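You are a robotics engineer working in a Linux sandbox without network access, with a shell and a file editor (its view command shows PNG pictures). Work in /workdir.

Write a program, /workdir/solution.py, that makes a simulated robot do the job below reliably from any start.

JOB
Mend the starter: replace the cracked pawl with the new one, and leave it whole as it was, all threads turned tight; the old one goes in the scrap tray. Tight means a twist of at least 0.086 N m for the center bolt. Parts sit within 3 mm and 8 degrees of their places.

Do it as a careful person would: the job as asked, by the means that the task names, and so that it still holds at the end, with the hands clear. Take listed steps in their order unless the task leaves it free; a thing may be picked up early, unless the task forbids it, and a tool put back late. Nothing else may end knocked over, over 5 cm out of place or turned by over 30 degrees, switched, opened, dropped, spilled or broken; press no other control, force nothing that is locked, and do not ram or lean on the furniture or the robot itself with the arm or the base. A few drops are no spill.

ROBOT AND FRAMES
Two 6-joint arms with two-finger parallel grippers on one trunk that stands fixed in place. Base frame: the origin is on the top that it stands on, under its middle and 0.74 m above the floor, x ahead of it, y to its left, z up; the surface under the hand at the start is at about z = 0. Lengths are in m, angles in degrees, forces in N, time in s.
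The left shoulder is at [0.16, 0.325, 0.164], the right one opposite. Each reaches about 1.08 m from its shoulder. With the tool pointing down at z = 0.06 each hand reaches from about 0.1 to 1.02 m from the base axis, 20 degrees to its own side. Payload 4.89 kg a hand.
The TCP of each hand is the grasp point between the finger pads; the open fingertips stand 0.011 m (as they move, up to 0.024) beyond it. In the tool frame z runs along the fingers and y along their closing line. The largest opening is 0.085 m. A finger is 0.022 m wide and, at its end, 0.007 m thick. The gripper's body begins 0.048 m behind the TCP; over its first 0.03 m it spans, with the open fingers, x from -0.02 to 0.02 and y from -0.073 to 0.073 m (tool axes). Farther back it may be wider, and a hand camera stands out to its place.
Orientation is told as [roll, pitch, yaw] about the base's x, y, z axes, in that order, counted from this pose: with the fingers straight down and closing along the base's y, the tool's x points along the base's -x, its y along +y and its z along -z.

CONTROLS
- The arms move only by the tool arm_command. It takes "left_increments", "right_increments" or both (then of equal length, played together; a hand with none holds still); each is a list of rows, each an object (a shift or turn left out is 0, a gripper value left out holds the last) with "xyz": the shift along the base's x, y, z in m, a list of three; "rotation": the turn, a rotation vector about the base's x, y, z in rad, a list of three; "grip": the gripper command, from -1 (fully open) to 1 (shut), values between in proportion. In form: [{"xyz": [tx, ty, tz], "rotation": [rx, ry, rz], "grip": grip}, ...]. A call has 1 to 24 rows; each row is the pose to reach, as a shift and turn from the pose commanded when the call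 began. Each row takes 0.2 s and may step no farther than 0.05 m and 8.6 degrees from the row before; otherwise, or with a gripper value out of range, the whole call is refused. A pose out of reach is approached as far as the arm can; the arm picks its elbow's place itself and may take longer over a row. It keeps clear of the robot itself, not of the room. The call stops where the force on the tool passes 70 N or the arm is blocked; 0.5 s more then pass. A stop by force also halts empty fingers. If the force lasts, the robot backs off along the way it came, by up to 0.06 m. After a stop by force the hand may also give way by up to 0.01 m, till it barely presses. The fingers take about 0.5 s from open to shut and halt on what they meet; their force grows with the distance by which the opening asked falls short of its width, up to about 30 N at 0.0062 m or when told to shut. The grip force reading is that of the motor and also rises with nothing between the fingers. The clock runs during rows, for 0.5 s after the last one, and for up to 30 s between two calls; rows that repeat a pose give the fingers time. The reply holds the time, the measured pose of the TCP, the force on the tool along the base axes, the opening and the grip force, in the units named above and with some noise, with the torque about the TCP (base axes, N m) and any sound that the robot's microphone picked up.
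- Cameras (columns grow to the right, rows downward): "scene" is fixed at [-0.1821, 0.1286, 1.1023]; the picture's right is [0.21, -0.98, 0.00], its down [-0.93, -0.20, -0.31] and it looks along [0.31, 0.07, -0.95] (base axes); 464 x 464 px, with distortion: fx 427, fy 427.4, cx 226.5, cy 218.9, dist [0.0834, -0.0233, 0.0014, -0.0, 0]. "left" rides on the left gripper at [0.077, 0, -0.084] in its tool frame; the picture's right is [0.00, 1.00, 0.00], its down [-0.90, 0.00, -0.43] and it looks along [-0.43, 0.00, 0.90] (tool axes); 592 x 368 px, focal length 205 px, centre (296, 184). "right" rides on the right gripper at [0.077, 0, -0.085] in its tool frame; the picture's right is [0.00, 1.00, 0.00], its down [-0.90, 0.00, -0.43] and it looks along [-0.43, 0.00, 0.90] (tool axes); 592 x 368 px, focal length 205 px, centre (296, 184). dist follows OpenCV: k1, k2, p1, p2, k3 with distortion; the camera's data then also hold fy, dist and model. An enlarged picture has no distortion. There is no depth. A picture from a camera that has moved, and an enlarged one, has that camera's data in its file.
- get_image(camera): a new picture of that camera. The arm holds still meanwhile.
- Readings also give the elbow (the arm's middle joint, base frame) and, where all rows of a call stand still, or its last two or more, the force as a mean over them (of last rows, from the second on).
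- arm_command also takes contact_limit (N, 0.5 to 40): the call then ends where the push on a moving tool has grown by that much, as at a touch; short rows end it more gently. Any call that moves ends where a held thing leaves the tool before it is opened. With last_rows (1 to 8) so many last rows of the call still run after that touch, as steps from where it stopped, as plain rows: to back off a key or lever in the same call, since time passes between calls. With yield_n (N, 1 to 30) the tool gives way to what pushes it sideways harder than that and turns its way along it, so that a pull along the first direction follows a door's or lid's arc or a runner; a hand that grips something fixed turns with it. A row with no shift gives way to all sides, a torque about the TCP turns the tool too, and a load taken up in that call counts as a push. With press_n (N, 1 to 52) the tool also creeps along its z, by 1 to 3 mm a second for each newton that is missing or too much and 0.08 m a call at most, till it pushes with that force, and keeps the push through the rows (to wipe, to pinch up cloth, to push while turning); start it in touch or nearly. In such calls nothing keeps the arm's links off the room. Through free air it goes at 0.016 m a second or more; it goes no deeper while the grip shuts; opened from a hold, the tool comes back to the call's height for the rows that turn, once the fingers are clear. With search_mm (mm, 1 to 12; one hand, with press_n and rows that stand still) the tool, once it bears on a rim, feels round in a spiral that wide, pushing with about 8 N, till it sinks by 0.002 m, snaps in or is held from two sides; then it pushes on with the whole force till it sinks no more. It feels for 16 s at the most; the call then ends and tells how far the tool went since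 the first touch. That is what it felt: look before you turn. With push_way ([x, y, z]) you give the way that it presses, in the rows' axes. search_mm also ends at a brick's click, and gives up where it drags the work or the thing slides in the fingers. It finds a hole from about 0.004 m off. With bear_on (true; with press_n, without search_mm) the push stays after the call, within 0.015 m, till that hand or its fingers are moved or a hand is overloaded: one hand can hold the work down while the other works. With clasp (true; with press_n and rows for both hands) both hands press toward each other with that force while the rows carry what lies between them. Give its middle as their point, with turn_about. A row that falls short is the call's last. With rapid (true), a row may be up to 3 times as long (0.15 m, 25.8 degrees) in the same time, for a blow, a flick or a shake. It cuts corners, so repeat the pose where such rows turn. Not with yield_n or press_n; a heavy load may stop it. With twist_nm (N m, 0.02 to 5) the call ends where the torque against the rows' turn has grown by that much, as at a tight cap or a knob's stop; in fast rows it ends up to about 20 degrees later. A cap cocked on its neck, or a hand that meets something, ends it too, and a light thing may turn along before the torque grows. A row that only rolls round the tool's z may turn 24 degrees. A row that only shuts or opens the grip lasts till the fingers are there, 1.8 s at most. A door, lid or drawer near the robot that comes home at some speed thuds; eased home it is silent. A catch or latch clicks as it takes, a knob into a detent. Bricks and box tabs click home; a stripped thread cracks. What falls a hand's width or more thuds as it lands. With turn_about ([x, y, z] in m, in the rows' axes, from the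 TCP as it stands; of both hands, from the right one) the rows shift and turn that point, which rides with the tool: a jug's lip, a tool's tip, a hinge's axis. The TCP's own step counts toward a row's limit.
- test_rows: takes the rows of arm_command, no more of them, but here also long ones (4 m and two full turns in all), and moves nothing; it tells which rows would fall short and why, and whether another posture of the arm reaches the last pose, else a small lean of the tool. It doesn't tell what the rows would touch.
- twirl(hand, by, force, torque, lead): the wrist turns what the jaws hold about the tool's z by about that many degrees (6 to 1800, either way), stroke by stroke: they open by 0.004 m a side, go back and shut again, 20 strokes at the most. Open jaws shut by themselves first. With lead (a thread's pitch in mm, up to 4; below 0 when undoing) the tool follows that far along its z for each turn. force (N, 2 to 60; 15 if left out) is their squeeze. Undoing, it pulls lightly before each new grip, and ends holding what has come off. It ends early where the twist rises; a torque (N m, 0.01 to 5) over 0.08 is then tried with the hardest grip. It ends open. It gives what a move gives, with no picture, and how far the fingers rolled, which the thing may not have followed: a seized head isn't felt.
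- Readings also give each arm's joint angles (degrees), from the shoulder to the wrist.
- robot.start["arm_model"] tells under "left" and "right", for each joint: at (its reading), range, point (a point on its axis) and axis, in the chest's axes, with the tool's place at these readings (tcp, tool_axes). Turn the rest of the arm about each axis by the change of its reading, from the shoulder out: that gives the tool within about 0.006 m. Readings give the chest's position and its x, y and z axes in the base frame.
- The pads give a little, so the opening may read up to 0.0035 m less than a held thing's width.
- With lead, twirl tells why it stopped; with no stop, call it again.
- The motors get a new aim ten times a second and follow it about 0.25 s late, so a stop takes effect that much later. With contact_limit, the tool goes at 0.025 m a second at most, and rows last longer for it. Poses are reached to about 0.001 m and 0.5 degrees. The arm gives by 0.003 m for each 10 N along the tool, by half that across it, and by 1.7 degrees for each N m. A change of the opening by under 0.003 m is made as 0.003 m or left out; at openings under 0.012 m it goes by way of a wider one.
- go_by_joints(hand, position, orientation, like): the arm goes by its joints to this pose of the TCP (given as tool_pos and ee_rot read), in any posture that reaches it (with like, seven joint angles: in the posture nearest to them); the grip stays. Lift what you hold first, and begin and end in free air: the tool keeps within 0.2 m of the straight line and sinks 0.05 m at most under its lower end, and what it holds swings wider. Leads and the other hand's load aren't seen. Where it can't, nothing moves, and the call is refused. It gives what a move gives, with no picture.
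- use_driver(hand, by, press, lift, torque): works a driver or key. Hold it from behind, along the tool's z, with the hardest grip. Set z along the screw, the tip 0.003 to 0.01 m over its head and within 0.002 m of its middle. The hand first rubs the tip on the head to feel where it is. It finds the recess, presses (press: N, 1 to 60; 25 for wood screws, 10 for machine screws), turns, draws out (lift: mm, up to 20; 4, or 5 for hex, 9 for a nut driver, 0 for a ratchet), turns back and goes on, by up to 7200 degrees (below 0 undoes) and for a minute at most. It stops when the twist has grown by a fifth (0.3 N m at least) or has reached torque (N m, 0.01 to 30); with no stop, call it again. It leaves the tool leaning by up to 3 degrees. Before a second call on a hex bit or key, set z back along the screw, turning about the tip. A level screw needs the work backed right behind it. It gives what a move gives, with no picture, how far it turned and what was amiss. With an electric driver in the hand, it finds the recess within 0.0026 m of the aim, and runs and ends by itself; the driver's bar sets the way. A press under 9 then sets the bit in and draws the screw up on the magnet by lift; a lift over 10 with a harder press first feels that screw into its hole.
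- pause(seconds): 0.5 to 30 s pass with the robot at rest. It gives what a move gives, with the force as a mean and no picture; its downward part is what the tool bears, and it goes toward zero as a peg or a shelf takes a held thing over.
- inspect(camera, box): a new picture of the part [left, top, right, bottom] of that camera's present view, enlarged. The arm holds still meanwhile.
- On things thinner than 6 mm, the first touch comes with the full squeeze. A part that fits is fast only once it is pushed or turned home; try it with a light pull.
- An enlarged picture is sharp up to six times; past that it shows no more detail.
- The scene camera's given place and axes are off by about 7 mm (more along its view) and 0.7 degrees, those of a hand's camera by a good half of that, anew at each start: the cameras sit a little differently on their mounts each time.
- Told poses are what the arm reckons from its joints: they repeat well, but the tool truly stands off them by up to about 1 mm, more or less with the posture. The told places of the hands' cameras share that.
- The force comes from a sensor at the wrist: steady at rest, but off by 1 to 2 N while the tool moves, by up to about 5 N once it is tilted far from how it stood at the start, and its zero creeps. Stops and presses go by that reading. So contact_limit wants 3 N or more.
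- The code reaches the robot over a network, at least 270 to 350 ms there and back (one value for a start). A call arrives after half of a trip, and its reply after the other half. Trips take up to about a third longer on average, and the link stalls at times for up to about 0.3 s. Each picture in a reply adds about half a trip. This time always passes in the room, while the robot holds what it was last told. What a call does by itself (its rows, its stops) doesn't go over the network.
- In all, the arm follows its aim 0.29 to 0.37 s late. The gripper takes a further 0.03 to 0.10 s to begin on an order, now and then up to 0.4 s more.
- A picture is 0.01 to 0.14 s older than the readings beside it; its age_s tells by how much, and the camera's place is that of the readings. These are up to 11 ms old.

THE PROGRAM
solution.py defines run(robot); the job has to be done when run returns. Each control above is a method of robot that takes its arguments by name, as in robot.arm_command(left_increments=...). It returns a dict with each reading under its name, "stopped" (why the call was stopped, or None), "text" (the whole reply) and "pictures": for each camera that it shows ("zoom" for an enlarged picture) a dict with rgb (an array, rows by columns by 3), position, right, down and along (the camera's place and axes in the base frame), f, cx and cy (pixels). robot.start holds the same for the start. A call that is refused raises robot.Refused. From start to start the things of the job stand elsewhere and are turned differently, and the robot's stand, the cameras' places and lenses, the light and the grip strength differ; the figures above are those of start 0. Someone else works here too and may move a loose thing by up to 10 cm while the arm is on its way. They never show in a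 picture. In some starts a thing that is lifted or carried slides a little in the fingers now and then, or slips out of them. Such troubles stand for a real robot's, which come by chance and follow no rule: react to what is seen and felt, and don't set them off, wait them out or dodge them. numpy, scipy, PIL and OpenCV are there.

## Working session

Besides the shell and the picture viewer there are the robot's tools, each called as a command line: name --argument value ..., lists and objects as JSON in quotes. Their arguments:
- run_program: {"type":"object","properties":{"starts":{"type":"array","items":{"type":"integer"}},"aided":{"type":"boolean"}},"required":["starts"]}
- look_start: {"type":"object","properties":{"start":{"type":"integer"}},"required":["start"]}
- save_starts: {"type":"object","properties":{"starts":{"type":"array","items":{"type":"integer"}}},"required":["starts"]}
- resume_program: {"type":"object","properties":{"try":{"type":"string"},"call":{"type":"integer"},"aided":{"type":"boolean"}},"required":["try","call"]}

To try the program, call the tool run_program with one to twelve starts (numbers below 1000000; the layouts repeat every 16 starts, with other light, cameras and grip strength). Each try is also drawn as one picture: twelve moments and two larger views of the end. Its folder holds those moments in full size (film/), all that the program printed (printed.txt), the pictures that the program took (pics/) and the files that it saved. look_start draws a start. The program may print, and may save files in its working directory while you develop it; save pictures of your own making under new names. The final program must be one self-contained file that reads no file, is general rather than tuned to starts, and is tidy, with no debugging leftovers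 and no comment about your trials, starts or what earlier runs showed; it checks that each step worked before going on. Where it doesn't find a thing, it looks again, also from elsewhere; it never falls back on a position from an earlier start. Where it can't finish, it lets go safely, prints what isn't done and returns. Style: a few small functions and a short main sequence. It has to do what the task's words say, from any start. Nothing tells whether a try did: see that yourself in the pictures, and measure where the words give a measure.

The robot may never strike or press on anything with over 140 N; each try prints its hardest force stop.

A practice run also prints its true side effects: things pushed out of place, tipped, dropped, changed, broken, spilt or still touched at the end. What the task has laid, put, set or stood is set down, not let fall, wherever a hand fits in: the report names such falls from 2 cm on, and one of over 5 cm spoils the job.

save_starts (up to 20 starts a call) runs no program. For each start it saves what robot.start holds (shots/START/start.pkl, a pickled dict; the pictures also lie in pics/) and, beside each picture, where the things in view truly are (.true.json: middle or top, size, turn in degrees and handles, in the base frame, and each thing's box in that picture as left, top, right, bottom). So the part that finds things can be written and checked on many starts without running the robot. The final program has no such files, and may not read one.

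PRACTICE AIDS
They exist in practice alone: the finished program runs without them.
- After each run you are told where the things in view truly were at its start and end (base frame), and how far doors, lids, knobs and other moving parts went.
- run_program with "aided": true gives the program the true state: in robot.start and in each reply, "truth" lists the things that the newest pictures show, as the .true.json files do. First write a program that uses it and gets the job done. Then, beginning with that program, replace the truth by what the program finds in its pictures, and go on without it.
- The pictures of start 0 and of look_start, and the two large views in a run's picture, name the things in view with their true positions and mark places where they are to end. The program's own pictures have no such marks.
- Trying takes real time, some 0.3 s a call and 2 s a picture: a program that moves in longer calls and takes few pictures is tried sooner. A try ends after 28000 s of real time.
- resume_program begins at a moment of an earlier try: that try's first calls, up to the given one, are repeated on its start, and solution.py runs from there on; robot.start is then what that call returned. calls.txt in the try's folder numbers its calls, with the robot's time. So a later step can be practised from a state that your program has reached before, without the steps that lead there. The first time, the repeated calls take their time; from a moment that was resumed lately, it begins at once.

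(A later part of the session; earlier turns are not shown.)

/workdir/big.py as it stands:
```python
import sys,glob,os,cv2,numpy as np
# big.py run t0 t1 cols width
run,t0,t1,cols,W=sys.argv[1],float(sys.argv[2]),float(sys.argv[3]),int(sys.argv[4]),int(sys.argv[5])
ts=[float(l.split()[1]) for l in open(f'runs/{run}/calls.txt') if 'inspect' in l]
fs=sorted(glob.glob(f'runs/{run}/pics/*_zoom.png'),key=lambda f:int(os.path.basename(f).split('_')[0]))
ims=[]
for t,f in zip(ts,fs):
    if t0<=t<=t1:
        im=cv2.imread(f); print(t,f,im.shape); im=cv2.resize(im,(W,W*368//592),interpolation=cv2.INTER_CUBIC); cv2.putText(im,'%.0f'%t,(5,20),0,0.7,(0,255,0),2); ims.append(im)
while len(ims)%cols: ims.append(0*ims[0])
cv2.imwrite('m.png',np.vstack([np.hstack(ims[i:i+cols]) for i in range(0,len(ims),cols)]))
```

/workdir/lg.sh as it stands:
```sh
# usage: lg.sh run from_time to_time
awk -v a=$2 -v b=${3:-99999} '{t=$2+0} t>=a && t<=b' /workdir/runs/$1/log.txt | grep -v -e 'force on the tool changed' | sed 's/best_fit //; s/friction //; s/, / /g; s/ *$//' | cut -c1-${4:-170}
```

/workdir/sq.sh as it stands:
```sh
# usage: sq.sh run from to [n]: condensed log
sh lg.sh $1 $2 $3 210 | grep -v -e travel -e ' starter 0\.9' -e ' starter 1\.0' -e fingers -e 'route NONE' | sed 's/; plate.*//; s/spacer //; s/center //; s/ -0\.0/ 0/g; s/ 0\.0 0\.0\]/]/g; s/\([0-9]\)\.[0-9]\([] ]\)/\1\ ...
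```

run_program --starts '[16,17,18,19,20,21,22,23,24,25,26,27]' --aided true

```text
start 16: the program ran to its end; ended at 957 s after 541 calls; force stops 0; side effects: none; picture: runs/036_start16/film.png
truly, at the start (base frame, m): recoil starter middle [0.184, 0.173, 0.027], turned -90.0 degrees; new pawl middle [0.146, 0.001, 0.006], turned 19.0 degrees; starter pawl middle [0.193, 0.179, 0.032], turned 90.0 degrees; friction plate middle [0.168, 0.173, 0.044], turned -90.0 degrees; spacer washer middle [0.168, 0.173, 0.054], turned -90.0 degrees; center bolt middle [0.168, 0.173, 0.053], turned -90.0 degrees; cracked pawl middle [0.142, 0.167, 0.032], turned -90.0 degrees; scrap top [0.051, -0.122, 0.004], turned 2.0 degrees; recoil starter leaflet middle [0.499, 0.115, 0.133], turned -81.0 degrees
truly, at the end (base frame, m): recoil starter middle [0.265, -0.073, 0.027], turned -86.0 degrees; new pawl middle [0.146, 0.001, 0.006], turned 20.0 degrees; starter pawl middle [0.273, -0.066, 0.032], turned 95.0 degrees; friction plate middle [0.249, -0.074, 0.044], turned 130.0 degrees; spacer washer middle [0.249, -0.074, 0.054], turned 129.0 degrees; center bolt middle [0.249, -0.074, 0.059], turned 46.0 degrees; cracked pawl middle [0.224, -0.081, 0.032], turned -85.0 degrees; scrap top [0.051, -0.122, 0.004], turned 2.0 degrees; scrap tray middle [0.051, -0.122, 0.015], turned 2.0 degrees; recoil starter leaflet middle [0.499, 0.115, 0.133], turned -81.0 degrees
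lift_plate: something is in the way.|something is in the way.|something is in the way.|something is in the way.|something is in the way.|something is in the way.
FAILED lift_plate
p [249, -74, 44] t0 w [249, -74, 54] t0 b [249, -74, 59] t0
end 956.3 cpu 51

start 17: the program ran to its end; ended at 2301 s after 1669 calls; force stops 0; side effects: none; picture: runs/036_start17/film.png
truly, at the start (base frame, m): recoil starter middle [0.16, 0.223, 0.027], turned -66.0 degrees; new pawl middle [-0.001, -0.098, 0.006], turned 67.0 degrees; starter pawl middle [0.166, 0.232, 0.032], turned 114.0 degrees; friction plate middle [0.145, 0.216, 0.044], turned -66.0 degrees; center bolt middle [0.145, 0.216, 0.053], turned -66.0 degrees; cracked pawl middle [0.124, 0.201, 0.032], turned -66.0 degrees; scrap top [0.135, -0.22, 0.004], turned -90.0 degrees; recoil starter leaflet middle [0.451, 0.035, 0.133], turned -83.0 degrees
truly, at the end (base frame, m): recoil starter middle [0.158, 0.222, 0.027], turned -65.0 degrees; new pawl middle [0.122, 0.2, 0.032], turned -65.0 degrees; starter pawl middle [0.164, 0.231, 0.032], turned 115.0 degrees; friction plate middle [0.204, 0.091, 0.006], turned -108.0 degrees; spacer washer middle [0.204, 0.091, 0.015], turned -106.0 degrees; center bolt middle [0.104, 0.196, 0.04], turned 5.0 degrees; cracked pawl middle [0.136, -0.196, 0.01], turned -139.0 degrees; recoil starter leaflet middle [0.451, 0.035, 0.133], turned -83.0 degrees; scrap tray middle [0.135, -0.22, 0.015], turned -90.0 degrees
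seat_pawls: the new pawl is not where it was.
laid t758 p [204, 91, 6] t0 w [204, 91, 15] t0 b [104, 196, 40] t0
CRASH        ~~~~~~~~~~~~~~~~~~~~^^^^^^^^
  File "solution.py", line 1213, in g
    if s.last['clock']>CAP: raise RuntimeError('CAP')
                            ^^^^^^^^^^^^^^^^^^^^^^^^^
RuntimeError: CAP

end 2300.6 cpu 299

start 18: the program ran to its end; ended at 2301 s after 1330 calls; force stops 0; side effects: none; picture: runs/036_start18/film.png
truly, at the start (base frame, m): recoil starter middle [0.036, -0.176, 0.027], turned 99.0 degrees; new pawl middle [0.134, 0.11, 0.006], turned -21.0 degrees; starter pawl middle [0.028, -0.183, 0.032], turned -81.0 degrees; friction plate middle [0.052, -0.173, 0.044], turned 99.0 degrees; spacer washer middle [0.052, -0.173, 0.054], turned 99.0 degrees; center bolt middle [0.052, -0.173, 0.053], turned 99.0 degrees; cracked pawl middle [0.077, -0.164, 0.032], turned 99.0 degrees; scrap top [0.015, 0.22, 0.004], turned 90.0 degrees
truly, at the end (base frame, m): recoil starter middle [0.036, -0.176, 0.027], turned 99.0 degrees; starter pawl middle [0.028, -0.183, 0.032], turned -81.0 degrees; friction plate middle [0.16, -0.09, 0.006], turned -37.0 degrees; spacer washer middle [0.16, -0.09, 0.015], turned -39.0 degrees; center bolt middle [0.009, -0.183, 0.04], turned 3.0 degrees; cracked pawl middle [0.014, 0.192, 0.01], turned 162.0 degrees; scrap top [0.015, 0.22, 0.004], turned 90.0 degrees; scrap tray middle [0.015, 0.22, 0.015], turned 90.0 degrees
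laid t643 p [159, -90, 6] t0 w [159, -90, 15] t0 b [9, -183, 40] t0
CRASH k in (u - w, v - h, u + w, v + h)])
  File "solution.py", line 1213, in g
    if s.last['clock']>CAP: raise RuntimeError('CAP')
                            ^^^^^^^^^^^^^^^^^^^^^^^^^
RuntimeError: CAP

end 2301.1 cpu 319

start 19: the program ran to its end; ended at 873 s after 478 calls; force stops 0; side effects: none; picture: runs/036_start19/film.png
truly, at the start (base frame, m): recoil starter middle [0.058, -0.179, 0.027], turned 91.0 degrees; new pawl middle [0.116, -0.036, 0.006], turned 61.0 degrees; starter pawl middle [0.049, -0.185, 0.032], turned -89.0 degrees; friction plate middle [0.074, -0.179, 0.044], turned 91.0 degrees; spacer washer middle [0.074, -0.179, 0.054], turned 91.0 degrees; center bolt middle [0.074, -0.179, 0.053], turned 91.0 degrees; cracked pawl middle [0.1, -0.173, 0.032], turned 91.0 degrees; scrap top [0.015, 0.17, 0.004], turned 90.0 degrees
truly, at the end (base frame, m): recoil starter middle [0.06, -0.178, 0.027], turned 93.0 degrees; new pawl middle [0.101, -0.17, 0.032], turned 93.0 degrees; starter pawl middle [0.05, -0.184, 0.032], turned -87.0 degrees; friction plate middle [0.076, -0.178, 0.044], turned 66.0 degrees; spacer washer middle [0.076, -0.178, 0.054], turned 68.0 degrees; center bolt middle [0.076, -0.177, 0.059], turned -115.0 degrees; cracked pawl middle [0.014, 0.146, 0.01], turned 43.0 degrees; scrap top [0.015, 0.17, 0.004], turned 90.0 degrees; recoil starter leaflet middle [-0.18, -0.23, 0.133], turned 88.0 degrees; scrap tray middle [0.015, 0.17, 0.015], turned 90.0 degrees
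refit_plate: shift 0 3|the washer or the bolt has shifted
p [76, -178, 44] t0 w [76, -178, 54] t0 b [76, -177, 59] t0
end 872.5 cpu 41

start 20: the program ran to its end; ended at 2301 s after 1535 calls; force stops 0; side effects: none; picture: runs/036_start20/film.png
truly, at the start (base frame, m): recoil starter middle [0.174, 0.141, 0.027], turned -108.0 degrees; new pawl middle [0.106, -0.059, 0.006], turned -10.0 degrees; starter pawl middle [0.185, 0.143, 0.032], turned 72.0 degrees; friction plate middle [0.159, 0.146, 0.044], turned -108.0 degrees; spacer washer middle [0.159, 0.146, 0.054], turned -108.0 degrees; center bolt middle [0.159, 0.146, 0.053], turned -108.0 degrees; cracked pawl middle [0.132, 0.148, 0.032], turned -108.0 degrees; scrap top [0.135, -0.22, 0.004], turned -90.0 degrees; electrical tape roll middle [0.529, -0.03, 0.57], turned -87.0 degrees; recoil starter leaflet middle [0.445, 0.171, 0.133], turned -89.0 degrees
truly, at the end (base frame, m): recoil starter middle [0.173, 0.141, 0.027], turned -107.0 degrees; new pawl middle [0.131, 0.148, 0.032], turned -106.0 degrees; starter pawl middle [0.183, 0.144, 0.032], turned 73.0 degrees; friction plate middle [0.235, 0.014, 0.006], turned -152.0 degrees; spacer washer middle [0.235, 0.014, 0.015], turned -152.0 degrees; center bolt middle [0.201, 0.134, 0.04], turned 29.0 degrees; cracked pawl middle [0.136, -0.196, 0.01], turned -138.0 degrees; scrap top [0.135, -0.22, 0.004], turned -90.0 degrees; recoil starter leaflet middle [0.445, 0.171, 0.133], turned -89.0 degrees; electrical tape roll middle [0.529, -0.03, 0.57], turned -87.0 degrees; scrap tray middle [0.135, -0.22, 0.015], turned -90.0 degrees
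laid t619 p [236, 14, 6] t0 w [236, 14, 15] t0 b [201, 134, 40] t0
CRASH        ~~~~~~~~~~~~~~~~~~~~^^^^^^^^
  File "solution.py", line 1213, in g
    if s.last['clock']>CAP: raise RuntimeError('CAP')
                            ^^^^^^^^^^^^^^^^^^^^^^^^^
RuntimeError: CAP

end 2300.3 cpu 331

start 21: the program ran to its end; ended at 2301 s after 1550 calls; force stops 0; side effects: none; picture: runs/036_start21/film.png
truly, at the start (base frame, m): recoil starter middle [0.068, 0.161, 0.027], turned -104.0 degrees; new pawl middle [0.02, -0.143, 0.006], turned 173.0 degrees; starter pawl middle [0.078, 0.164, 0.032], turned 76.0 degrees; friction plate middle [0.052, 0.165, 0.044], turned -104.0 degrees; center bolt middle [0.052, 0.165, 0.053], turned -104.0 degrees; cracked pawl middle [0.025, 0.165, 0.032], turned -104.0 degrees; scrap top [0.135, -0.22, 0.004], turned -90.0 degrees; recoil starter leaflet middle [0.395, 0.01, 0.133], turned -107.0 degrees; scrap tray middle [0.135, -0.22, 0.015], turned -90.0 degrees
truly, at the end (base frame, m): recoil starter middle [0.067, 0.159, 0.027], turned -102.0 degrees; new pawl middle [0.025, 0.162, 0.032], turned -101.0 degrees; starter pawl middle [0.077, 0.163, 0.032], turned 78.0 degrees; friction plate middle [0.221, 0.105, 0.006], turned -147.0 degrees; spacer washer middle [0.221, 0.104, 0.015], turned -147.0 degrees; center bolt middle [0.006, 0.17, 0.04], turned -81.0 degrees; cracked pawl middle [0.136, -0.196, 0.01], turned -139.0 degrees; scrap top [0.135, -0.22, 0.004], turned -90.0 degrees; recoil starter leaflet middle [0.395, 0.01, 0.133], turned -107.0 degrees; scrap tray middle [0.135, -0.22, 0.015], turned -90.0 degrees
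laid t640 p [220, 105, 6] t0 w [220, 105, 15] t0 b [6, 170, 40] t0
CRASH f.rows(poses[i:i + 22]), **options)
  File "solution.py", line 1213, in g
    if s.last['clock']>CAP: raise RuntimeError('CAP')
                            ^^^^^^^^^^^^^^^^^^^^^^^^^
RuntimeError: CAP

end 2300.7 cpu 312

start 22: the program ran to its end; ended at 845 s after 475 calls; force stops 0; side effects: none; picture: runs/036_start22/film.png
truly, at the start (base frame, m): recoil starter middle [0.13, -0.175, 0.027], turned 102.0 degrees; new pawl middle [0.09, -0.043, 0.006], turned -98.0 degrees; starter pawl middle [0.122, -0.183, 0.032], turned -78.0 degrees; friction plate middle [0.146, -0.172, 0.044], turned 102.0 degrees; spacer washer middle [0.146, -0.172, 0.054], turned 102.0 degrees; center bolt middle [0.146, -0.172, 0.053], turned 102.0 degrees; cracked pawl middle [0.17, -0.161, 0.032], turned 102.0 degrees; scrap top [0.015, 0.17, 0.004], turned 90.0 degrees
truly, at the end (base frame, m): recoil starter middle [0.13, -0.174, 0.027], turned 103.0 degrees; new pawl middle [0.171, -0.16, 0.032], turned 103.0 degrees; starter pawl middle [0.123, -0.182, 0.032], turned -77.0 degrees; friction plate middle [0.147, -0.171, 0.044], turned 58.0 degrees; spacer washer middle [0.147, -0.171, 0.054], turned 55.0 degrees; center bolt middle [0.146, -0.171, 0.059], turned -172.0 degrees; recoil starter leaflet middle [-0.163, -0.125, 0.133], turned 91.0 degrees; scrap tray middle [0.015, 0.17, 0.015], turned 90.0 degrees
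refit_plate: shift 90 -3|the washer or the bolt has shifted
p [147, -171, 44] t0 w [147, -171, 54] t0 b [146, -171, 59] t0
end 844.2 cpu 42

start 23: the program ran to its end; ended at 2301 s after 1523 calls; force stops 0; side effects: rs washer on the floor; picture: runs/036_start23/film.png
truly, at the start (base frame, m): recoil starter middle [0.043, -0.195, 0.027], turned 137.0 degrees; new pawl middle [0.242, -0.12, 0.006], turned -92.0 degrees; friction plate middle [0.054, -0.183, 0.044], turned 137.0 degrees; spacer washer middle [0.054, -0.183, 0.054], turned 137.0 degrees; center bolt middle [0.054, -0.183, 0.053], turned 137.0 degrees; cracked pawl middle [0.068, -0.16, 0.032], turned 137.0 degrees; scrap top [0.015, 0.17, 0.004], turned 90.0 degrees
truly, at the end (base frame, m): recoil starter middle [0.042, -0.194, 0.027], turned 138.0 degrees; new pawl middle [0.242, -0.12, 0.006], turned -92.0 degrees; starter pawl middle [0.04, -0.204, 0.032], turned -42.0 degrees; friction plate middle [0.16, -0.06, 0.006], turned 57.0 degrees; center bolt middle [0.199, -0.138, 0.01], turned -75.0 degrees; cracked pawl middle [0.067, -0.159, 0.032], turned 136.0 degrees; scrap top [0.015, 0.17, 0.004], turned 90.0 degrees; scrap tray middle [0.015, 0.17, 0.015], turned 90.0 degrees
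CRASH f.rows(poses[i:i + 22]), **options)
  File "solution.py", line 1213, in g
    if s.last['clock']>CAP: raise RuntimeError('CAP')
                            ^^^^^^^^^^^^^^^^^^^^^^^^^
RuntimeError: CAP

end 2300.9 cpu 299

start 24: the program ran to its end; ended at 2021 s after 1327 calls; force stops 0; side effects: none; picture: runs/036_start24/film.png
truly, at the start (base frame, m): recoil starter middle [0.173, 0.022, 0.027], turned -84.0 degrees; new pawl middle [0.136, -0.173, 0.006], turned -123.0 degrees; starter pawl middle [0.182, 0.029, 0.032], turned 96.0 degrees; friction plate middle [0.157, 0.021, 0.044], turned -84.0 degrees; spacer washer middle [0.157, 0.021, 0.054], turned -84.0 degrees; center bolt middle [0.157, 0.021, 0.053], turned -84.0 degrees; cracked pawl middle [0.132, 0.013, 0.032], turned -84.0 degrees; scrap top [0.009, -0.192, 0.004], turned -89.0 degrees; recoil starter leaflet middle [0.432, 0.106, 0.133], turned -88.0 degrees
truly, at the end (base frame, m): recoil starter middle [0.173, 0.009, 0.027], turned -82.0 degrees; new pawl middle [0.132, -0.003, 0.032], turned -82.0 degrees; starter pawl middle [0.182, 0.016, 0.032], turned 97.0 degrees; friction plate middle [0.156, 0.007, 0.044], turned 16.0 degrees; spacer washer middle [0.156, 0.006, 0.054], turned 23.0 degrees; center bolt middle [0.156, 0.007, 0.059], turned -79.0 degrees; cracked pawl middle [0.01, -0.168, 0.01], turned -137.0 degrees; scrap top [0.009, -0.192, 0.004], turned -89.0 degrees; scrap tray middle [0.009, -0.192, 0.015], turned -89.0 degrees; recoil starter leaflet middle [0.432, 0.106, 0.133], turned -88.0 degrees
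lift_plate: drop0 22 t374 p [151, 44, 38] t14 |DROP.|the friction plate is not in the j|the friction plate is not in the j|the friction plate is not in the j|the friction plate is not in the j
p [156, 7, 44] t0 w [156, 6, 54] t0 b [156, 7, 59] t0
end 2020.7 cpu 197

start 25: the program ran to its end; ended at 2305 s after 1305 calls; force stops 0; side effects: none; picture: runs/036_start25/film.png
truly, at the start (base frame, m): recoil starter middle [0.044, -0.17, 0.027], turned 109.0 degrees; new pawl middle [0.111, -0.017, 0.006], turned 89.0 degrees; starter pawl middle [0.037, -0.179, 0.032], turned -71.0 degrees; friction plate middle [0.059, -0.165, 0.044], turned 109.0 degrees; spacer washer middle [0.059, -0.165, 0.054], turned 109.0 degrees; center bolt middle [0.059, -0.165, 0.053], turned 109.0 degrees; cracked pawl middle [0.082, -0.151, 0.032], turned 109.0 degrees; scrap top [0.015, 0.17, 0.004], turned 90.0 degrees
truly, at the end (base frame, m): recoil starter middle [0.045, -0.169, 0.027], turned 110.0 degrees; new pawl middle [0.111, -0.017, 0.006], turned 89.0 degrees; starter pawl middle [0.038, -0.177, 0.032], turned -70.0 degrees; friction plate middle [0.22, -0.016, 0.006], turned 135.0 degrees; spacer washer middle [0.221, -0.016, 0.015], turned 124.0 degrees; center bolt middle [0.14, -0.134, 0.015], turned -13.0 degrees; cracked pawl middle [0.082, -0.149, 0.032], turned 111.0 degrees; scrap top [0.015, 0.17, 0.004], turned 90.0 degrees; recoil starter leaflet middle [-0.224, -0.043, 0.133], turned 87.0 degrees; scrap tray middle [0.015, 0.17, 0.015], turned 90.0 degrees
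CRASH ^^^^^^^^^^^^^^^^^^^^^^^^^^^^^^^^^^^
  File "solution.py", line 1213, in g
    if s.last['clock']>CAP: raise RuntimeError('CAP')
                            ^^^^^^^^^^^^^^^^^^^^^^^^^
RuntimeError: CAP

end 2304.8 cpu 334

start 26: the program ran to its end; ended at 2182 s after 1506 calls; force stops 0; side effects: none; picture: runs/036_start26/film.png
truly, at the start (base frame, m): recoil starter middle [0.043, 0.2, 0.027], turned -88.0 degrees; new pawl middle [-0.122, 0.089, 0.006], turned 129.0 degrees; friction plate middle [0.026, 0.2, 0.044], turned -88.0 degrees; spacer washer middle [0.026, 0.2, 0.054], turned -88.0 degrees; center bolt middle [0.026, 0.2, 0.053], turned -88.0 degrees; cracked pawl middle [0.001, 0.193, 0.032], turned -88.0 degrees; scrap top [0.035, -0.17, 0.004], turned -90.0 degrees; recoil starter leaflet middle [0.319, 0.152, 0.133], turned -108.0 degrees; rust loosener spray can middle [0.429, 0.38, 0.661], turned -97.0 degrees; scrap tray middle [0.035, -0.17, 0.015], turned -90.0 degrees; silicone spray can middle [0.429, 0.52, 0.661], turned -86.0 degrees
truly, at the end (base frame, m): recoil starter middle [0.042, 0.2, 0.027], turned -88.0 degrees; new pawl middle [0.0, 0.193, 0.032], turned -88.0 degrees; starter pawl middle [0.051, 0.206, 0.032], turned 92.0 degrees; friction plate middle [0.04, 0.165, 0.039], turned -139.0 degrees; spacer washer middle [0.163, 0.017, 0.011], turned 150.0 degrees; center bolt middle [0.14, 0.0, 0.007], turned -72.0 degrees; cracked pawl middle [0.035, -0.143, 0.01], turned -18.0 degrees; scrap top [0.035, -0.17, 0.004], turned -90.0 degrees; recoil starter leaflet middle [0.319, 0.152, 0.133], turned -108.0 degrees; scrap tray middle [0.035, -0.17, 0.015], turned -90.0 degrees
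refit_plate: thud|drop1 24 t653 p [40, 165, 39] t15 |DROP.|there is no way for the arm.|there is no way for the arm.|there is no way for the arm.|there is no way for the arm.|the starter is not to be found.
FAILED refit_plate
p [40, 165, 39] t15 w [163, 17, 11] t90 b [140, 0, 7] t69
end 2181.7 cpu 177

start 27: the program ran to its end; ended at 2306 s after 1406 calls; force stops 0; side effects: none; picture: runs/036_start27/film.png
truly, at the start (base frame, m): recoil starter middle [0.011, -0.174, 0.027], turned 95.0 degrees; new pawl middle [0.204, 0.099, 0.006], turned -71.0 degrees; starter pawl middle [0.002, -0.18, 0.032], turned -85.0 degrees; friction plate middle [0.027, -0.172, 0.044], turned 95.0 degrees; spacer washer middle [0.027, -0.172, 0.054], turned 95.0 degrees; center bolt middle [0.027, -0.172, 0.053], turned 95.0 degrees; cracked pawl middle [0.052, -0.164, 0.032], turned 95.0 degrees; scrap top [0.015, 0.17, 0.004], turned 90.0 degrees
truly, at the end (base frame, m): recoil starter middle [0.18, -0.075, 0.027], turned 149.0 degrees; new pawl middle [0.197, -0.036, 0.032], turned 149.0 degrees; starter pawl middle [0.18, -0.086, 0.032], turned -32.0 degrees; cracked pawl middle [0.015, 0.145, 0.011], turned -30.0 degrees; scrap top [0.015, 0.17, 0.004], turned 90.0 degrees; scrap tray middle [0.015, 0.17, 0.015], turned 90.0 degrees
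scrap_old_pawl: a part slipped out of the fingers.
seat_pawls: the new pawl is not where it was.
CRASH        ~~~~~~~~~~~~~~~~~~~~^^^^^^^^
  File "solution.py", line 1213, in g
    if s.last['clock']>CAP: raise RuntimeError('CAP')
                            ^^^^^^^^^^^^^^^^^^^^^^^^^
RuntimeError: CAP

end 2305.9 cpu 309
```

```bash
cd /workdir; sh lg.sh 036_start16 150 480 200 | grep -v fingers | head -70
```

```text
[75 183] travel right [167.6 173.3 115.0 15.4] tw -52 crowd 0.0
[77 185] v5 starter 1.00 [167.4 173.1 -0.1 30.3 0.1 -0.0] | starter [184 173 27] y-90 t0;
[80 190] feel left 7.0 at [167.1 173.4 94.0 15.0 0.2 -0.2] F [0.5 0.2 0.9]
[80 190] touch_bolt 3.0 | bolt [167 173 56] y-170 t0; washer [167 173 54] y-90 t0; plate [167 173 44] y-90 t0; starter [184 173 27] y-90 t0;
[83 194] feel left 0.4 at [167.2 173.1 88.3 15.0 -0.3 0.0] F [0.8 0.5 0.1]
[92 272] travel right [167.1 173.5 114.5 15.6] tw -51 crowd 0.0
[94 273] v6 starter 1.00 [167.6 172.2 -0.0 30.9 0.1 -0.1] | starter [184 173 27] y-89 t0;
[97 279] feel left 9.6 at [167.7 171.3 96.6 15.1 0.1 0.2] F [1.4 1.3 0.6]
[97 279] touch_bolt 5.6 | bolt [167 172 59] y35 t0; washer [168 172 54] y-89 t0; plate [168 172 44] y-89 t0; starter [184 173 27] y-89 t0;
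[100 283] feel left 1.1 at [168.7 171.8 90.6 15.1 0.1 0.3] F [0.8 0.1 0.0]
[101 306]    stop: it has come off its thread and is still held
[102 307] feel left 0.3 at [167.5 170.9 91.6 -144.6 0.2 -0.2] F [1.2 0.8 -0.4]
[104 310] ===== find_pawls
[109 315] travel right [132.7 172.2 124.7 179.9] tw 110 crowd 0.0
[111 316] v7 starter 1.00 [167.4 170.9 -0.0 31.4 0.0 -0.0] | starter [184 172 27] y-88 t0;
[113 320] ===== lift_plate
[118 324] travel right [132.1 170.9 124.7 179.9] tw 110 crowd 0.0
[120 326] v8 starter 1.00 [167.3 170.9 -0.0 -88.6 -0.0 -0.0] | starter [184 172 27] y-88 t0;
[122 329] v9 plate 0.99 [167.3 170.9 37.8 31.5 -0.0 -0.0] | plate [167 171 44] y-88 t0;
[126 329] plan plate () {} ([167.3 170.9 66.3 -178.5 0.0 0.0] [265.0 60.0 28.5 136.5 0.0 0.0])
[131 338] travel right [167.4 171.2 88.4 -178.5] tw 115 crowd 0.0
[133 339] v10 plate 0.98 [167.1 170.9 37.7 31.5 0.2 0.2] | plate [167 171 44] y-88 t0;
[135 343] feel left 0.4 at [167.0 170.9 66.4 -178.5 0.0 0.1] F [1.3 0.6 -0.2]
[136 344] jaws 30.0 gf 25.5
[137 348] feel left 1.0 at [166.9 170.0 87.8 -178.5 -0.2 -0.3] F [1.2 1.2 -7.9]
[141 353] TROUBLE something is in the way bolt [265 60 59] y21 t0; washer [265 60 57] y-133 t0; plate [265 60 47] y-133 t0; pawl [146 1 6] y19 t0; pawl [239 64 32] y-112 t0;
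[147 360] TROUBLE something is in the way bolt [279 60 59] y21 t0; washer [280 60 55] y-88 t0; plate [280 60 46] y-88 t0; pawl [146 1 6] y19 t0; pawl [253 65 32] y-112 t0;
[148 362] feel left 46.2 at [279.8 60.5 66.2 -178.5 0.0 0.1] F [1.0 0.9 -1.2]
[155 377] travel right [270.0 -859.7 329.9 -89.8] tw -9 crowd 0.0
[160 385] travel right [220.4 -0.2 330.7 -90.0] tw -142 crowd 0.0
[166 398] travel right [219.9 0.5 330.7 -180.0] tw 128 crowd 0.0
[171 404] travel right [219.9 0.4 330.3 90.1] tw 38 crowd 0.0
[173 406] ===== lift_plate
[178 413] travel right [244.3 60.2 124.7 179.9] tw 126 crowd 0.0
[180 414] v11 plate 0.69 [271.7 59.9 -0.0 0.0 0.2 0.1] | plate [280 61 44] y-88 t0;
[185 421] travel right [279.9 95.4 125.1 89.9] tw 37 crowd 0.0
[187 423] v12 plate 0.64 [280.5 72.7 7.0 41.1 0.0 15.0] | plate [280 61 44] y-88 t0;
[192 430] travel right [315.1 60.4 125.1 0.1] tw -48 crowd 0.0
[194 431] v13 plate 0.59 [291.9 58.6 7.0 -78.1 0.0 15.0] | plate [280 61 44] y-88 t0;
[194 431] v14 plate 0.96 [279.6 60.7 37.9 32.4 0.3 0.0] | plate [280 61 44] y-88 t0;
[194 431] v15 plate 0.96 [279.6 60.7 37.9 38.0 0.2 -0.0] | plate [280 61 44] y-88 t0;
[198 431] plan plate () {} ([279.6 60.7 66.3 62.4 0.0 0.0] [250.0 -60.0 28.5 17.4 0.0 0.0])
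[203 447] travel right [279.7 60.3 87.9 62.6] tw 12 crowd 0.0
[205 448] v16 plate 0.98 [279.9 60.7 37.9 32.3 0.0 0.2] | plate [280 61 44] y-88 t0;
[207 452] feel left 0.8 at [280.5 61.0 66.6 62.1 -0.1 -0.1] F [0.9 0.9 0.4]
[208 454] jaws 30.0 gf 25.9
[209 457] feel left 0.4 at [280.0 60.6 88.0 62.1 0.0 0.0] F [0.8 1.0 -7.3]
[213 462] TROUBLE something is in the way bolt [249 -60 59] y51 t0; washer [249 -60 57] y-133 t0; plate [249 -60 48] y-132 t0; pawl [146 1 6] y19 t0; pawl [225 -69 32] y-81 t0;
[219 470] TROUBLE something is in the way bolt [279 -75 59] y56 t0; washer [279 -75 55] y-178 t0; plate [279 -75 46] y-178 t0; pawl [146 1 6] y19 t0; pawl [256 -86 32] y-75 t0;
[220 471] feel left 45.9 at [279.9 -75.5 65.9 -28.2 0.0 -0.1] F [1.4 0.4 -1.2]
```

```bash
cd /workdir; cat runs/036_start27/printed.txt | head; grep -n "=====\|TROUBLE\|SOUND" runs/036_start27/log.txt | cut -c1-220; grep -o "^\[[0-9 ]*\].*starter \[[^]]*\] y[-0-9]*" runs/036_start27/log.txt | sed 's/\].*| /] /' | awk '{k=$4 $5; if (k!=p) print; p=k}' | head -30
```

```text
scrap_old_pawl: a part slipped out of the fingers.
seat_pawls: the new pawl is not where it was.
CRASH        ~~~~~~~~~~~~~~~~~~~~^^^^^^^^
  File "solution.py", line 1213, in g
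    if s.last['clock']>CAP: raise RuntimeError('CAP')
                            ^^^^^^^^^^^^^^^^^^^^^^^^^
RuntimeError: CAP

end 2305.9 cpu 309
1:[0 0] ===== size_up
11:[40 65] ===== slacken_bolt
18:[53 89] ===== undo_bolt
40:[105 313] ===== find_pawls
43:[114 323] ===== lift_plate
58:[149 367] ===== scrap_old_pawl
71:[184 422] TROUBLE a part slipped out of the fingers bolt [145, -90, 15] y73 t0; washer [145, -89, 15] y-39 t0; plate [145, -89, 6] y-39 t0; pawl [204, 99, 6] y-71 t0; pawl [81, 83, 7] y-20 t90;
76:[210 464] ===== scrap_old_pawl
127:[340 682] ===== seat_pawls
135:[365 725] TROUBLE the new pawl is not where it was bolt [145, -90, 15] y73 t0; washer [145, -89, 15] y-39 t0; plate [145, -89, 6] y-39 t0; pawl [204, 156, 6] y-68 t0; pawl [15, 145, 11] y-30 t90;
140:[390 766] ===== seat_pawls
170:[477 890] ===== refit_plate
206:[576 1022] TROUBLE DROP bolt [151, -88, 10] y103 t102; washer [146, -90, 10] y-125 t136; plate [111, -113, 6] y-33 t0; pawl [54, -163, 32] y97 t0; pawl [15, 145, 11] y-30 t90;
211:[602 1066] ===== refit_plate
292:[870 1451] TROUBLE the washer or the bolt is not on the plate bolt [112, -112, 15] y132 t0; washer [111, -114, 15] y126 t180; plate [111, -113, 6] y-33 t0; pawl [54, -163, 32] y97 t0; pawl [15, 145, 11] y-30 t90;
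297:[896 1495] ===== refit_plate
341:[1011 1660] TROUBLE the starter is not where it was bolt [33, -171, 70] y113 t4; washer [32, -169, 68] y142 t179; plate [29, -171, 58] y-40 t1; pawl [56, -175, 42] y71 t6; pawl [15, 145, 11] y-30 t90;
342:[1012 1662] TROUBLE a part slipped out of the fingers bolt [34, -172, 63] y111 t3; washer [33, -171, 61] y140 t175; plate [30, -171, 52] y-42 t5; pawl [54, -175, 32] y70 t0; pawl [15, 145, 11] y-30 t90;
347:[1037 1706] ===== refit_plate
366:[1086 1772] TROUBLE something is in the way bolt [165, -106, 64] y142 t1; washer [164, -106, 63] y173 t174; plate [161, -109, 54] y-9 t6; pawl [184, -99, 32] y104 t0; pawl [15, 145, 11] y-30 t90;
368:[1094 1783] TROUBLE something is in the way bolt [189, -55, 64] y-175 t5; washer [189, -55, 63] y-143 t170; plate [188, -60, 54] y35 t10; pawl [197, -37, 32] y149 t0; pawl [15, 145, 11] y-30 t90;
375:[1122 1828] ===== refit_plate
[40 65] starter [11, -174, 27] y95
[50 79] bolt [27, -172, 53] y95 t0; washer [27, -172, 54] y95 t0; plate [27, -172, 44] y95 t0; starter [11, -174, 27] y95
[61 101] starter [11, -174, 27] y95
[64 106] bolt [27, -173, 54] y155 t0; washer [27, -173, 54] y95 t0; plate [27, -173, 44] y95 t0; starter [11, -174, 27] y95
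[78 189] starter [12, -174, 27] y96
[81 195] bolt [28, -173, 56] y10 t0; washer [28, -173, 54] y96 t0; plate [28, -173, 44] y96 t0; starter [12, -174, 27] y96
[95 276] starter [12, -174, 27] y97
[98 282] bolt [29, -172, 59] y-170 t0; washer [28, -172, 54] y97 t0; plate [28, -172, 44] y97 t0; starter [12, -174, 27] y97
[112 320] starter [12, -174, 27] y97
[164 390] starter [13, -174, 27] y96
[912 1514] starter [12, -176, 27] y95
[1011 1660] starter [15, -166, 32] y71
[1044 1716] starter [13, -166, 27] y70
[1177 1906] starter [180, -75, 27] y149
```

```bash
cd /workdir; sh sq.sh 036_start27 1000 1800 120 | cut -c1-190
```

```text
[1002] feel left 0 at [145 -89 47 1 0 0]
[1003] jaws 14 gf 23.4
[1009] feel left 0 at [145 -89 27 1 -0 -0]
[1010] jaws 29 gf 22.5
[1013] feel left 0 at [145 -89 49 1 0 0]
[1022] TROUBLE DROP bolt [151 -88 10] y103 t102; washer [146 -90 10] y-125 t136
[1066] ===== refit_plate
[1080] v65 plate 0.36 [73 -144 60 -19 -0 0] | plate [111 -113 6] y-33 t0;
[1086] v66 plate 0.92 [111 -112 -0 0 -0 0]
[1088] v67 bolt 0.41 [105 -110 20 -24 0 0] | bolt [151 -88 10] y103 t102;
[1088] v68 washer 0.31 [115 -115 15 -0 0 0] | washer [146 -90 10] y-125 t136;
[1115] v69 bolt 0.83 [154 -87 8 102 -0 104] | bolt [151 -88 10] y103 t102; (3s)
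[1115] v70 bolt 0.87 [155 -87 7 103 -7 94]
[1130] v71 plate 0.98 [111 -113 -0 1 -0 0] | plate [111 -113 6] y-33 t0;
[1154] v72 washer 0.94 [146 -90 10 -66 0 40] | washer [146 -90 10] y-125 t136;
[1154] v73 washer 0.93 [146 -90 9 -48 -12 43]
[1154] plan washer () {'tip': True} ([146 -90 26 23] [227 -63 18 -21 58 0])
[1173] feel left 0 at [145 -90 26 23 0 0]
[1174] jaws 20 gf 22.7
[1177] feel left 0 at [145 -90 48 23 0 0]
[1190] feel left 5 at [227 -63 22 -21 58 0]
[1223] v74 washer 0.97 [214 -57 4 -0 0 -0] | washer [215 -58 13] y179 t166;
[1223] v75 washer 0.97 [214 -57 4 1 1 -3]
[1223] plan washer () {} ([214 -57 26 -150] [111 -113 37 166 0 -0])
[1247] v76 washer 0.92 [214 -57 4 0 0 -0]
[1251] feel left 0 at [214 -57 26 -149 0 0]
[1253] jaws 20 gf 22.9
[1256] feel left 0 at [214 -57 48 -150 -0 0]
[1264] feel left 2 at [111 -114 38 166 0 0]
[1268] v77 washer 0.97 [111 -114 16 -43 -0 -0] | washer [111 -114 15] y126 t180;
[1275] v78 plate 0.93 [111 -113 -0 0 -0 0] | plate [111 -113 6] y-33 t0;
[1299] v79 bolt 0.83 [156 -86 9 104 0 104] | bolt [151 -88 10] y106 t105;
[1299] v80 bolt 0.84 [156 -86 8 105 -2 102]
[1299] plan bolt () {'tip': True} ([166 -84 26 -165 -35 0] [101 -123 43 -134 58 -0])
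[1325] feel left 0 at [166 -84 26 -165 -35 -0]
[1326] jaws 17 gf 22.5
[1329] feel left 0 at [166 -83 48 -165 -35 -0]
[1344] feel left 0 at [101 -123 41 -134 58 0]
[1374] v81 bolt 0.97 [112 -112 19 9 0 0] | bolt [112 -112 15] y132 t0; (3s)
[1374] v82 bolt 0.97 [112 -112 19 10 1 2]
[1398] v85 new pawl 0.92 [56 -163 32 85 0 -0] | pawl [54 -163 32] y97 t0;
[1414] v88 sound pawl 0.99 [2 -181 32 -94 -0 -0] | pawl [4 -180 32] y-83 t0;
[1430] v90 plate 0.98 [111 -113 -0 0 0 0] | plate [111 -113 6] y-33 t0;
[1430] plan plate () {} ([111 -113 28 60] [29 -172 66 36 -0 -0])
[1446] v91 plate 0.93 [111 -113 -0 0 0 0]
[1451] feel left 18 at [110 -113 46 -29 0 -0]
[1451] TROUBLE the washer or the bolt is not on the plate bolt [112 -112 15] y132 t0; washer [111 -114 15] y126 t180
[1495] ===== refit_plate
[1505] v92 plate 0.98 [111 -113 -0 0 0 0]
[1507] v93 bolt 0.95 [112 -112 20 5] | bolt [112 -112 15] y132 t0;
[1525] v96 new pawl 0.92 [55 -166 32 85 0 -1] | pawl [53 -167 32] y97 t0;
[1541] v99 sound pawl 0.99 [1 -183 32 -97 0 -0] | pawl [3 -183 32] y-86 t0;
[1557] v101 plate 0.98 [111 -113 -0 0 0 0] | plate [111 -113 6] y-33 t0;
[1557] plan plate () {} ([111 -113 28 -179] [28 -175 66 -175 0 0])
[1570] v102 plate 0.95 [111 -113 -0 0 0 0]
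[1577] feel left 0 at [111 -112 28 -89 -0 0]
[1579] jaws 30 gf 22.9
[1582] feel left 0 at [111 -113 37 -89 0 -0]
[1583] jaws 20 gf 23.1
[1586] feel left 0 at [111 -113 47 -89 0 -0]
[1588] jaws 14 gf 22.3
[1597] feel left 0 at [111 -113 27 -179 -0 0]
[1598] jaws 30 gf 22.8
[1601] feel left 0 at [111 -114 38 -179 -0 0]
[1603] jaws 20 gf 22.8
[1606] feel left 0 at [110 -114 47 -179 0 -0]
[1607] jaws 14 gf 22.5
[1613] feel left 0 at [111 -113 28 -179 0 -0]
[1616] jaws 30 gf 22.2
[1619] feel left 0 at [111 -113 50 -179 0 -0]
[1626] v104 plate 0.93 [28 -175 60 4 0 -0] | plate [28 -176 66] y-29 t0;
[1628] v105 bolt 0.95 [27 -176 80 18 0 -0] | bolt [28 -176 75] y136 t0;
[1629] v106 washer 0.90 [28 -176 75 5 0 -0] | washer [28 -176 75] y131 t180;
[1640] feel left 8 at [28 -174 72 -174 0 0]
[1660] v107 starter 0.56 [29 -169 0 87 0 -0] | starter [15 -166 32] y71 t6;
[1660] TROUBLE the starter is not where it was bolt [33 -171 70] y113 t4; washer [32 -169 68] y142 t179
[1706] ===== refit_plate
[1719] v109 plate 0.47 [29 -172 57 -20 0 0] | plate [30 -171 53] y-42 t5;
[1725] v110 plate 0.73 [31 -168 33 -1 0 15]
[1733] v111 plate 0.73 [32 -173 33 -79 0 15]
[1742] v112 plate 0.72 [25 -170 33 41 0 15]
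[1742] v113 plate 0.74 [32 -172 33 -77 0 15]
[1742] v114 plate 0.95 [29 -171 48 -9 4 1]
[1742] plan plate () {} ([29 -171 74 170] [160 -105 28 -144])
[1758] v115 plate 0.90 [29 -171 47 -9 4 0]
[1762] feel left 0 at [30 -172 73 170 -0 0]
[1764] jaws 29 gf 22.0
[1767] feel left 0 at [29 -171 96 170 0 0]
[1772] TROUBLE something is in the way bolt [165 -106 64] y142 t1; washer [164 -106 63] y173 t174
[1783] TROUBLE something is in the way bolt [189 -55 64] y-175 t5; washer [189 -55 63] y-143 t170
[1785] feel left 58 at [188 -60 78 -99 5 0]
```

```bash
cd /workdir; for r in runs/036_* runs/034_* runs/033_*; do echo -n "${r#runs/} "; awk '/===== undo_bolt/{f=1} /===== find_pawls/{f=0} f&&/touch_bolt/{printf "%s ",$4} f&&/come off/{printf "off@%s ",$2; g=1} g&&/feel left/{printf "left %s z %s Fz %s | ",$5,$9,$16; g=0} /===== lift_plate/{h=1} h==2&&/feel left/{printf "lift %s %s %s", $14,$15,$16; h=3; exit} h==1&&/jaws/{h=2} h==1&&/feel left/{z=$16} END{print " before",z}' $r/log.txt | tr -d ','; done
```

```text
036_start16 0.3 3.0 5.6 off@306] left 0.3 z 91.6 Fz -0.4] | lift [1.2 1.2 -7.9] before -0.2]
036_start17 0.5 3.1 5.5 off@305] left 0.9 z 91.3 Fz 0.5] | lift [-0.5 0.0 -1.7] before 0.1]
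036_start18 0.2 2.6 5.2 off@318] left 0.8 z 90.5 Fz 0.9] | lift [1.1 0.5 -1.9] before 0.6]
036_start19 0.4 3.2 5.6 off@326] left 0.5 z 91.4 Fz 1.3] | lift [0.1 -0.5 -1.1] before -0.1]
036_start20 0.6 3.2 5.8 off@317] left 1.1 z 91.2 Fz -0.3] | lift [0.2 -0.2 -2.2] before -0.5]
036_start21 0.4 3.0 5.5 off@306] left 0.4 z 91.1 Fz -0.6] | lift [0.5 -0.3 -1.8] before -0.6]
036_start22 0.4 3.1 5.8 off@319] left 0.9 z 90.8 Fz 2.9] | lift [0.7 -0.3 -0.9] before 0.0]
036_start23 0.6 3.2 5.8 off@333] left 0.5 z 91.3 Fz 1.0] | lift [0.2 0.7 -0.6] before 0.3]
036_start24 -0.4 2.1 4.6 off@317] left 1.0 z 90.0 Fz 1.9] | lift [-0.3 -0.2 -1.7] before 0.3]
036_start25 -0.1 2.4 5.0 off@330] left 0.6 z 90.7 Fz 0.2] | lift [0.3 0.5 -1.0] before 0.8]
036_start26 0.3 2.8 5.0 off@303] left 0.4 z 90.5 Fz 0.0] | lift [0.2 0.0 -1.8] before 0.5]
036_start27 0.6 3.3 5.8 off@309] left 0.5 z 91.3 Fz 1.2] | lift [0.1 0.6 -0.8] before 0.8]
034_start2 0.5 3.1 5.6 off@314] left 1.2 z 91.6 Fz 0.7] |  before 
034_start33 1.0 3.6 6.1 off@308] left 0.1 z 91.8 Fz 0.1] |  before 
034_start40 0.5 3.0 5.9 off@311] left 1.6 z 91.2 Fz 1.8] |  before 
034_start42 0.6 3.2 5.7 off@323] left 1.0 z 91.5 Fz 0.7] |  before 
034_start44 0.2 2.9 5.5 off@317] left 0.4 z 91.3 Fz 1.2] | lift [0.4 0.8 -2.1] before -0.4]
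034_start45 0.4 3.1 5.7 off@318] left 1.2 z 91.5 Fz 0.9] |  before 
034_start47 0.2 2.7 5.6 off@327] left 0.9 z 90.6 Fz 0.6] |  before 
034_start55 0.5 3.2 5.7 off@319] left 0.5 z 90.7 Fz -1.4] | lift [-0.4 -0.2 -1.6] before 0.5]
034_start7 0.1 2.6 5.1 off@329] left 0.7 z 90.8 Fz 1.3] | lift [0.0 -0.6 -1.4] before 0.8]
034_start8 0.2 2.7 5.4 off@320] left 1.3 z 91.3 Fz 0.1] |  before 
033_start0 0.2 2.7 5.5 off@315] left 1.5 z 91.8 Fz 0.7] | lift [0.8 0.4 -2.0] before 0.2]
033_start13 0.2 2.9 5.3 off@325] left 0.8 z 90.5 Fz -0.4] | lift [0.1 -1.2 -2.3] before -0.4]
033_start19 0.3 3.2 5.7 off@327] left 1.3 z 92.0 Fz 0.3] | lift [0.2 0.3 1.0] before 0.1]
033_start23 0.7 3.2 6.0 off@333] left 0.7 z 91.0 Fz 0.5] | lift [-0.4 0.6 -1.9] before 0.5]
033_start4 0.5 3.2 5.8 off@321] left 0.8 z 91.5 Fz -0.1] | lift [0.6 0.5 -2.1] before -0.3]
033_start41 0.1 2.8 5.2 off@319] left 0.3 z 90.9 Fz 0.3] | lift [-0.1 -0.3 -1.5] before -0.1]
033_start44 0.3 3.0 5.4 off@315] left 0.4 z 90.4 Fz 0.0] | lift [0.4 0.2 -2.2] before 0.1]
033_start45 0.5 3.1 5.6 off@314] left 0.6 z 91.3 Fz 0.1] | lift [-0.3 -0.6 -1.1] before 0.1]
033_start53 -0.2 2.4 4.9 off@319] left 1.0 z 90.9 Fz 0.3] | lift [-0.6 0.6 -1.8] before 0.0]
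033_start55 0.5 3.2 5.8 off@318] left 1.2 z 91.2 Fz 1.8] | lift [-0.4 0.6 -1.4] before 0.6]
033_start56 0.5 2.9 5.6 off@315] left 1.6 z 91.7 Fz 0.3] | lift [0.4 -0.2 -1.1] before -0.2]
033_start7 -0.1 2.7 5.0 off@337] left 1.1 z 91.5 Fz 0.7] | lift [0.8 0.8 -1.8] before 0.7]
```

```bash
cd /workdir; awk '{t=$2+0} t>=1619 && t<=1665' runs/036_start27/log.txt | cut -c1-260; awk '{t=$2+0} t>=1625 && t<=1665' runs/036_start27/calls.txt | tr '\n' ';'; python big.py 036_start27 1628 1760 3 600 > /dev/null
```

```text
[988 1619] feel left 0.4 at [111.2, -113.1, 50.0, -179.4, 0.1, -0.2] F [0.7, 1.5, -0.5] 
[991 1622] travel left [28.4, -175.8, 88.3, -175.2] tw -95 crowd 0.0 
[993 1624] best_fit v103 starter 0.98 [28.4, -175.1, 0.2, 95.0, -0.0, 0.0] | starter [12, -176, 27] y95 t0; 
[995 1626] best_fit v104 friction plate 0.93 [28.4, -175.9, 60.1, 4.7, 0.2, -0.2] | plate [28, -176, 66] y-29 t0; 
[997 1628] best_fit v105 center bolt 0.95 [27.6, -176.3, 80.1, 18.3, 0.2, -0.4] | bolt [28, -176, 75] y136 t0; 
[999 1629] best_fit v106 spacer washer 0.90 [28.3, -176.4, 75.6, 5.5, 0.2, -0.2] | washer [28, -176, 75] y131 t180; 
[1007 1640]    stop: stopped in row 9 (left hand): the force on the tool changed by as much as was asked; the commanded pose now lies on the row's line
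[1007 1640] feel left 8.0 at [28.2, -174.9, 72.6, -174.5, 0.0, 0.1] F [0.1, 1.1, 1.5] 
[1011 1660] best_fit v107 starter 0.56 [29.5, -169.9, 0.1, 87.4, 0.0, -0.6] | starter [15, -166, 32] y71 t6; 
[1011 1660] TROUBLE the starter is not where it was bolt [33, -171, 70] y113 t4; washer [32, -169, 68] y142 t179; plate [29, -171, 58] y-40 t1; pawl [56, -175, 42] y71 t6; pawl [15, 145, 11] y-30 t90;
[1012 1662] TROUBLE a part slipped out of the fingers bolt [34, -172, 63] y111 t3; washer [33, -171, 61] y140 t175; plate [30, -171, 52] y-42 t5; pawl [54, -175, 32] y70 t0; pawl [15, 145, 11] y-30 t90;
994 1625.7 s pause;995 1625.9 s inspect;996 1627.5 s pause;997 1627.8 s inspect;998 1629.4 s pause;999 1629.7 s inspect;1000 1631.0 s arm_command;1001 1632.1 s arm_command;1002 1633.2 s arm_command;1003 1634.2 s arm_command;1004 1635.3 s arm_command;1005 1636.3 s arm_command;1006 1637.4 s arm_command;1007 1639.9 s arm_command;1008 1657.4 s arm_command;1009 1658.7 s arm_command;1010 1659.9 s pause;1011 1660.2 s inspect;1012 1662.5 s pause;1013 1663.8 s arm_command;1014 1664.8 s arm_command;
```

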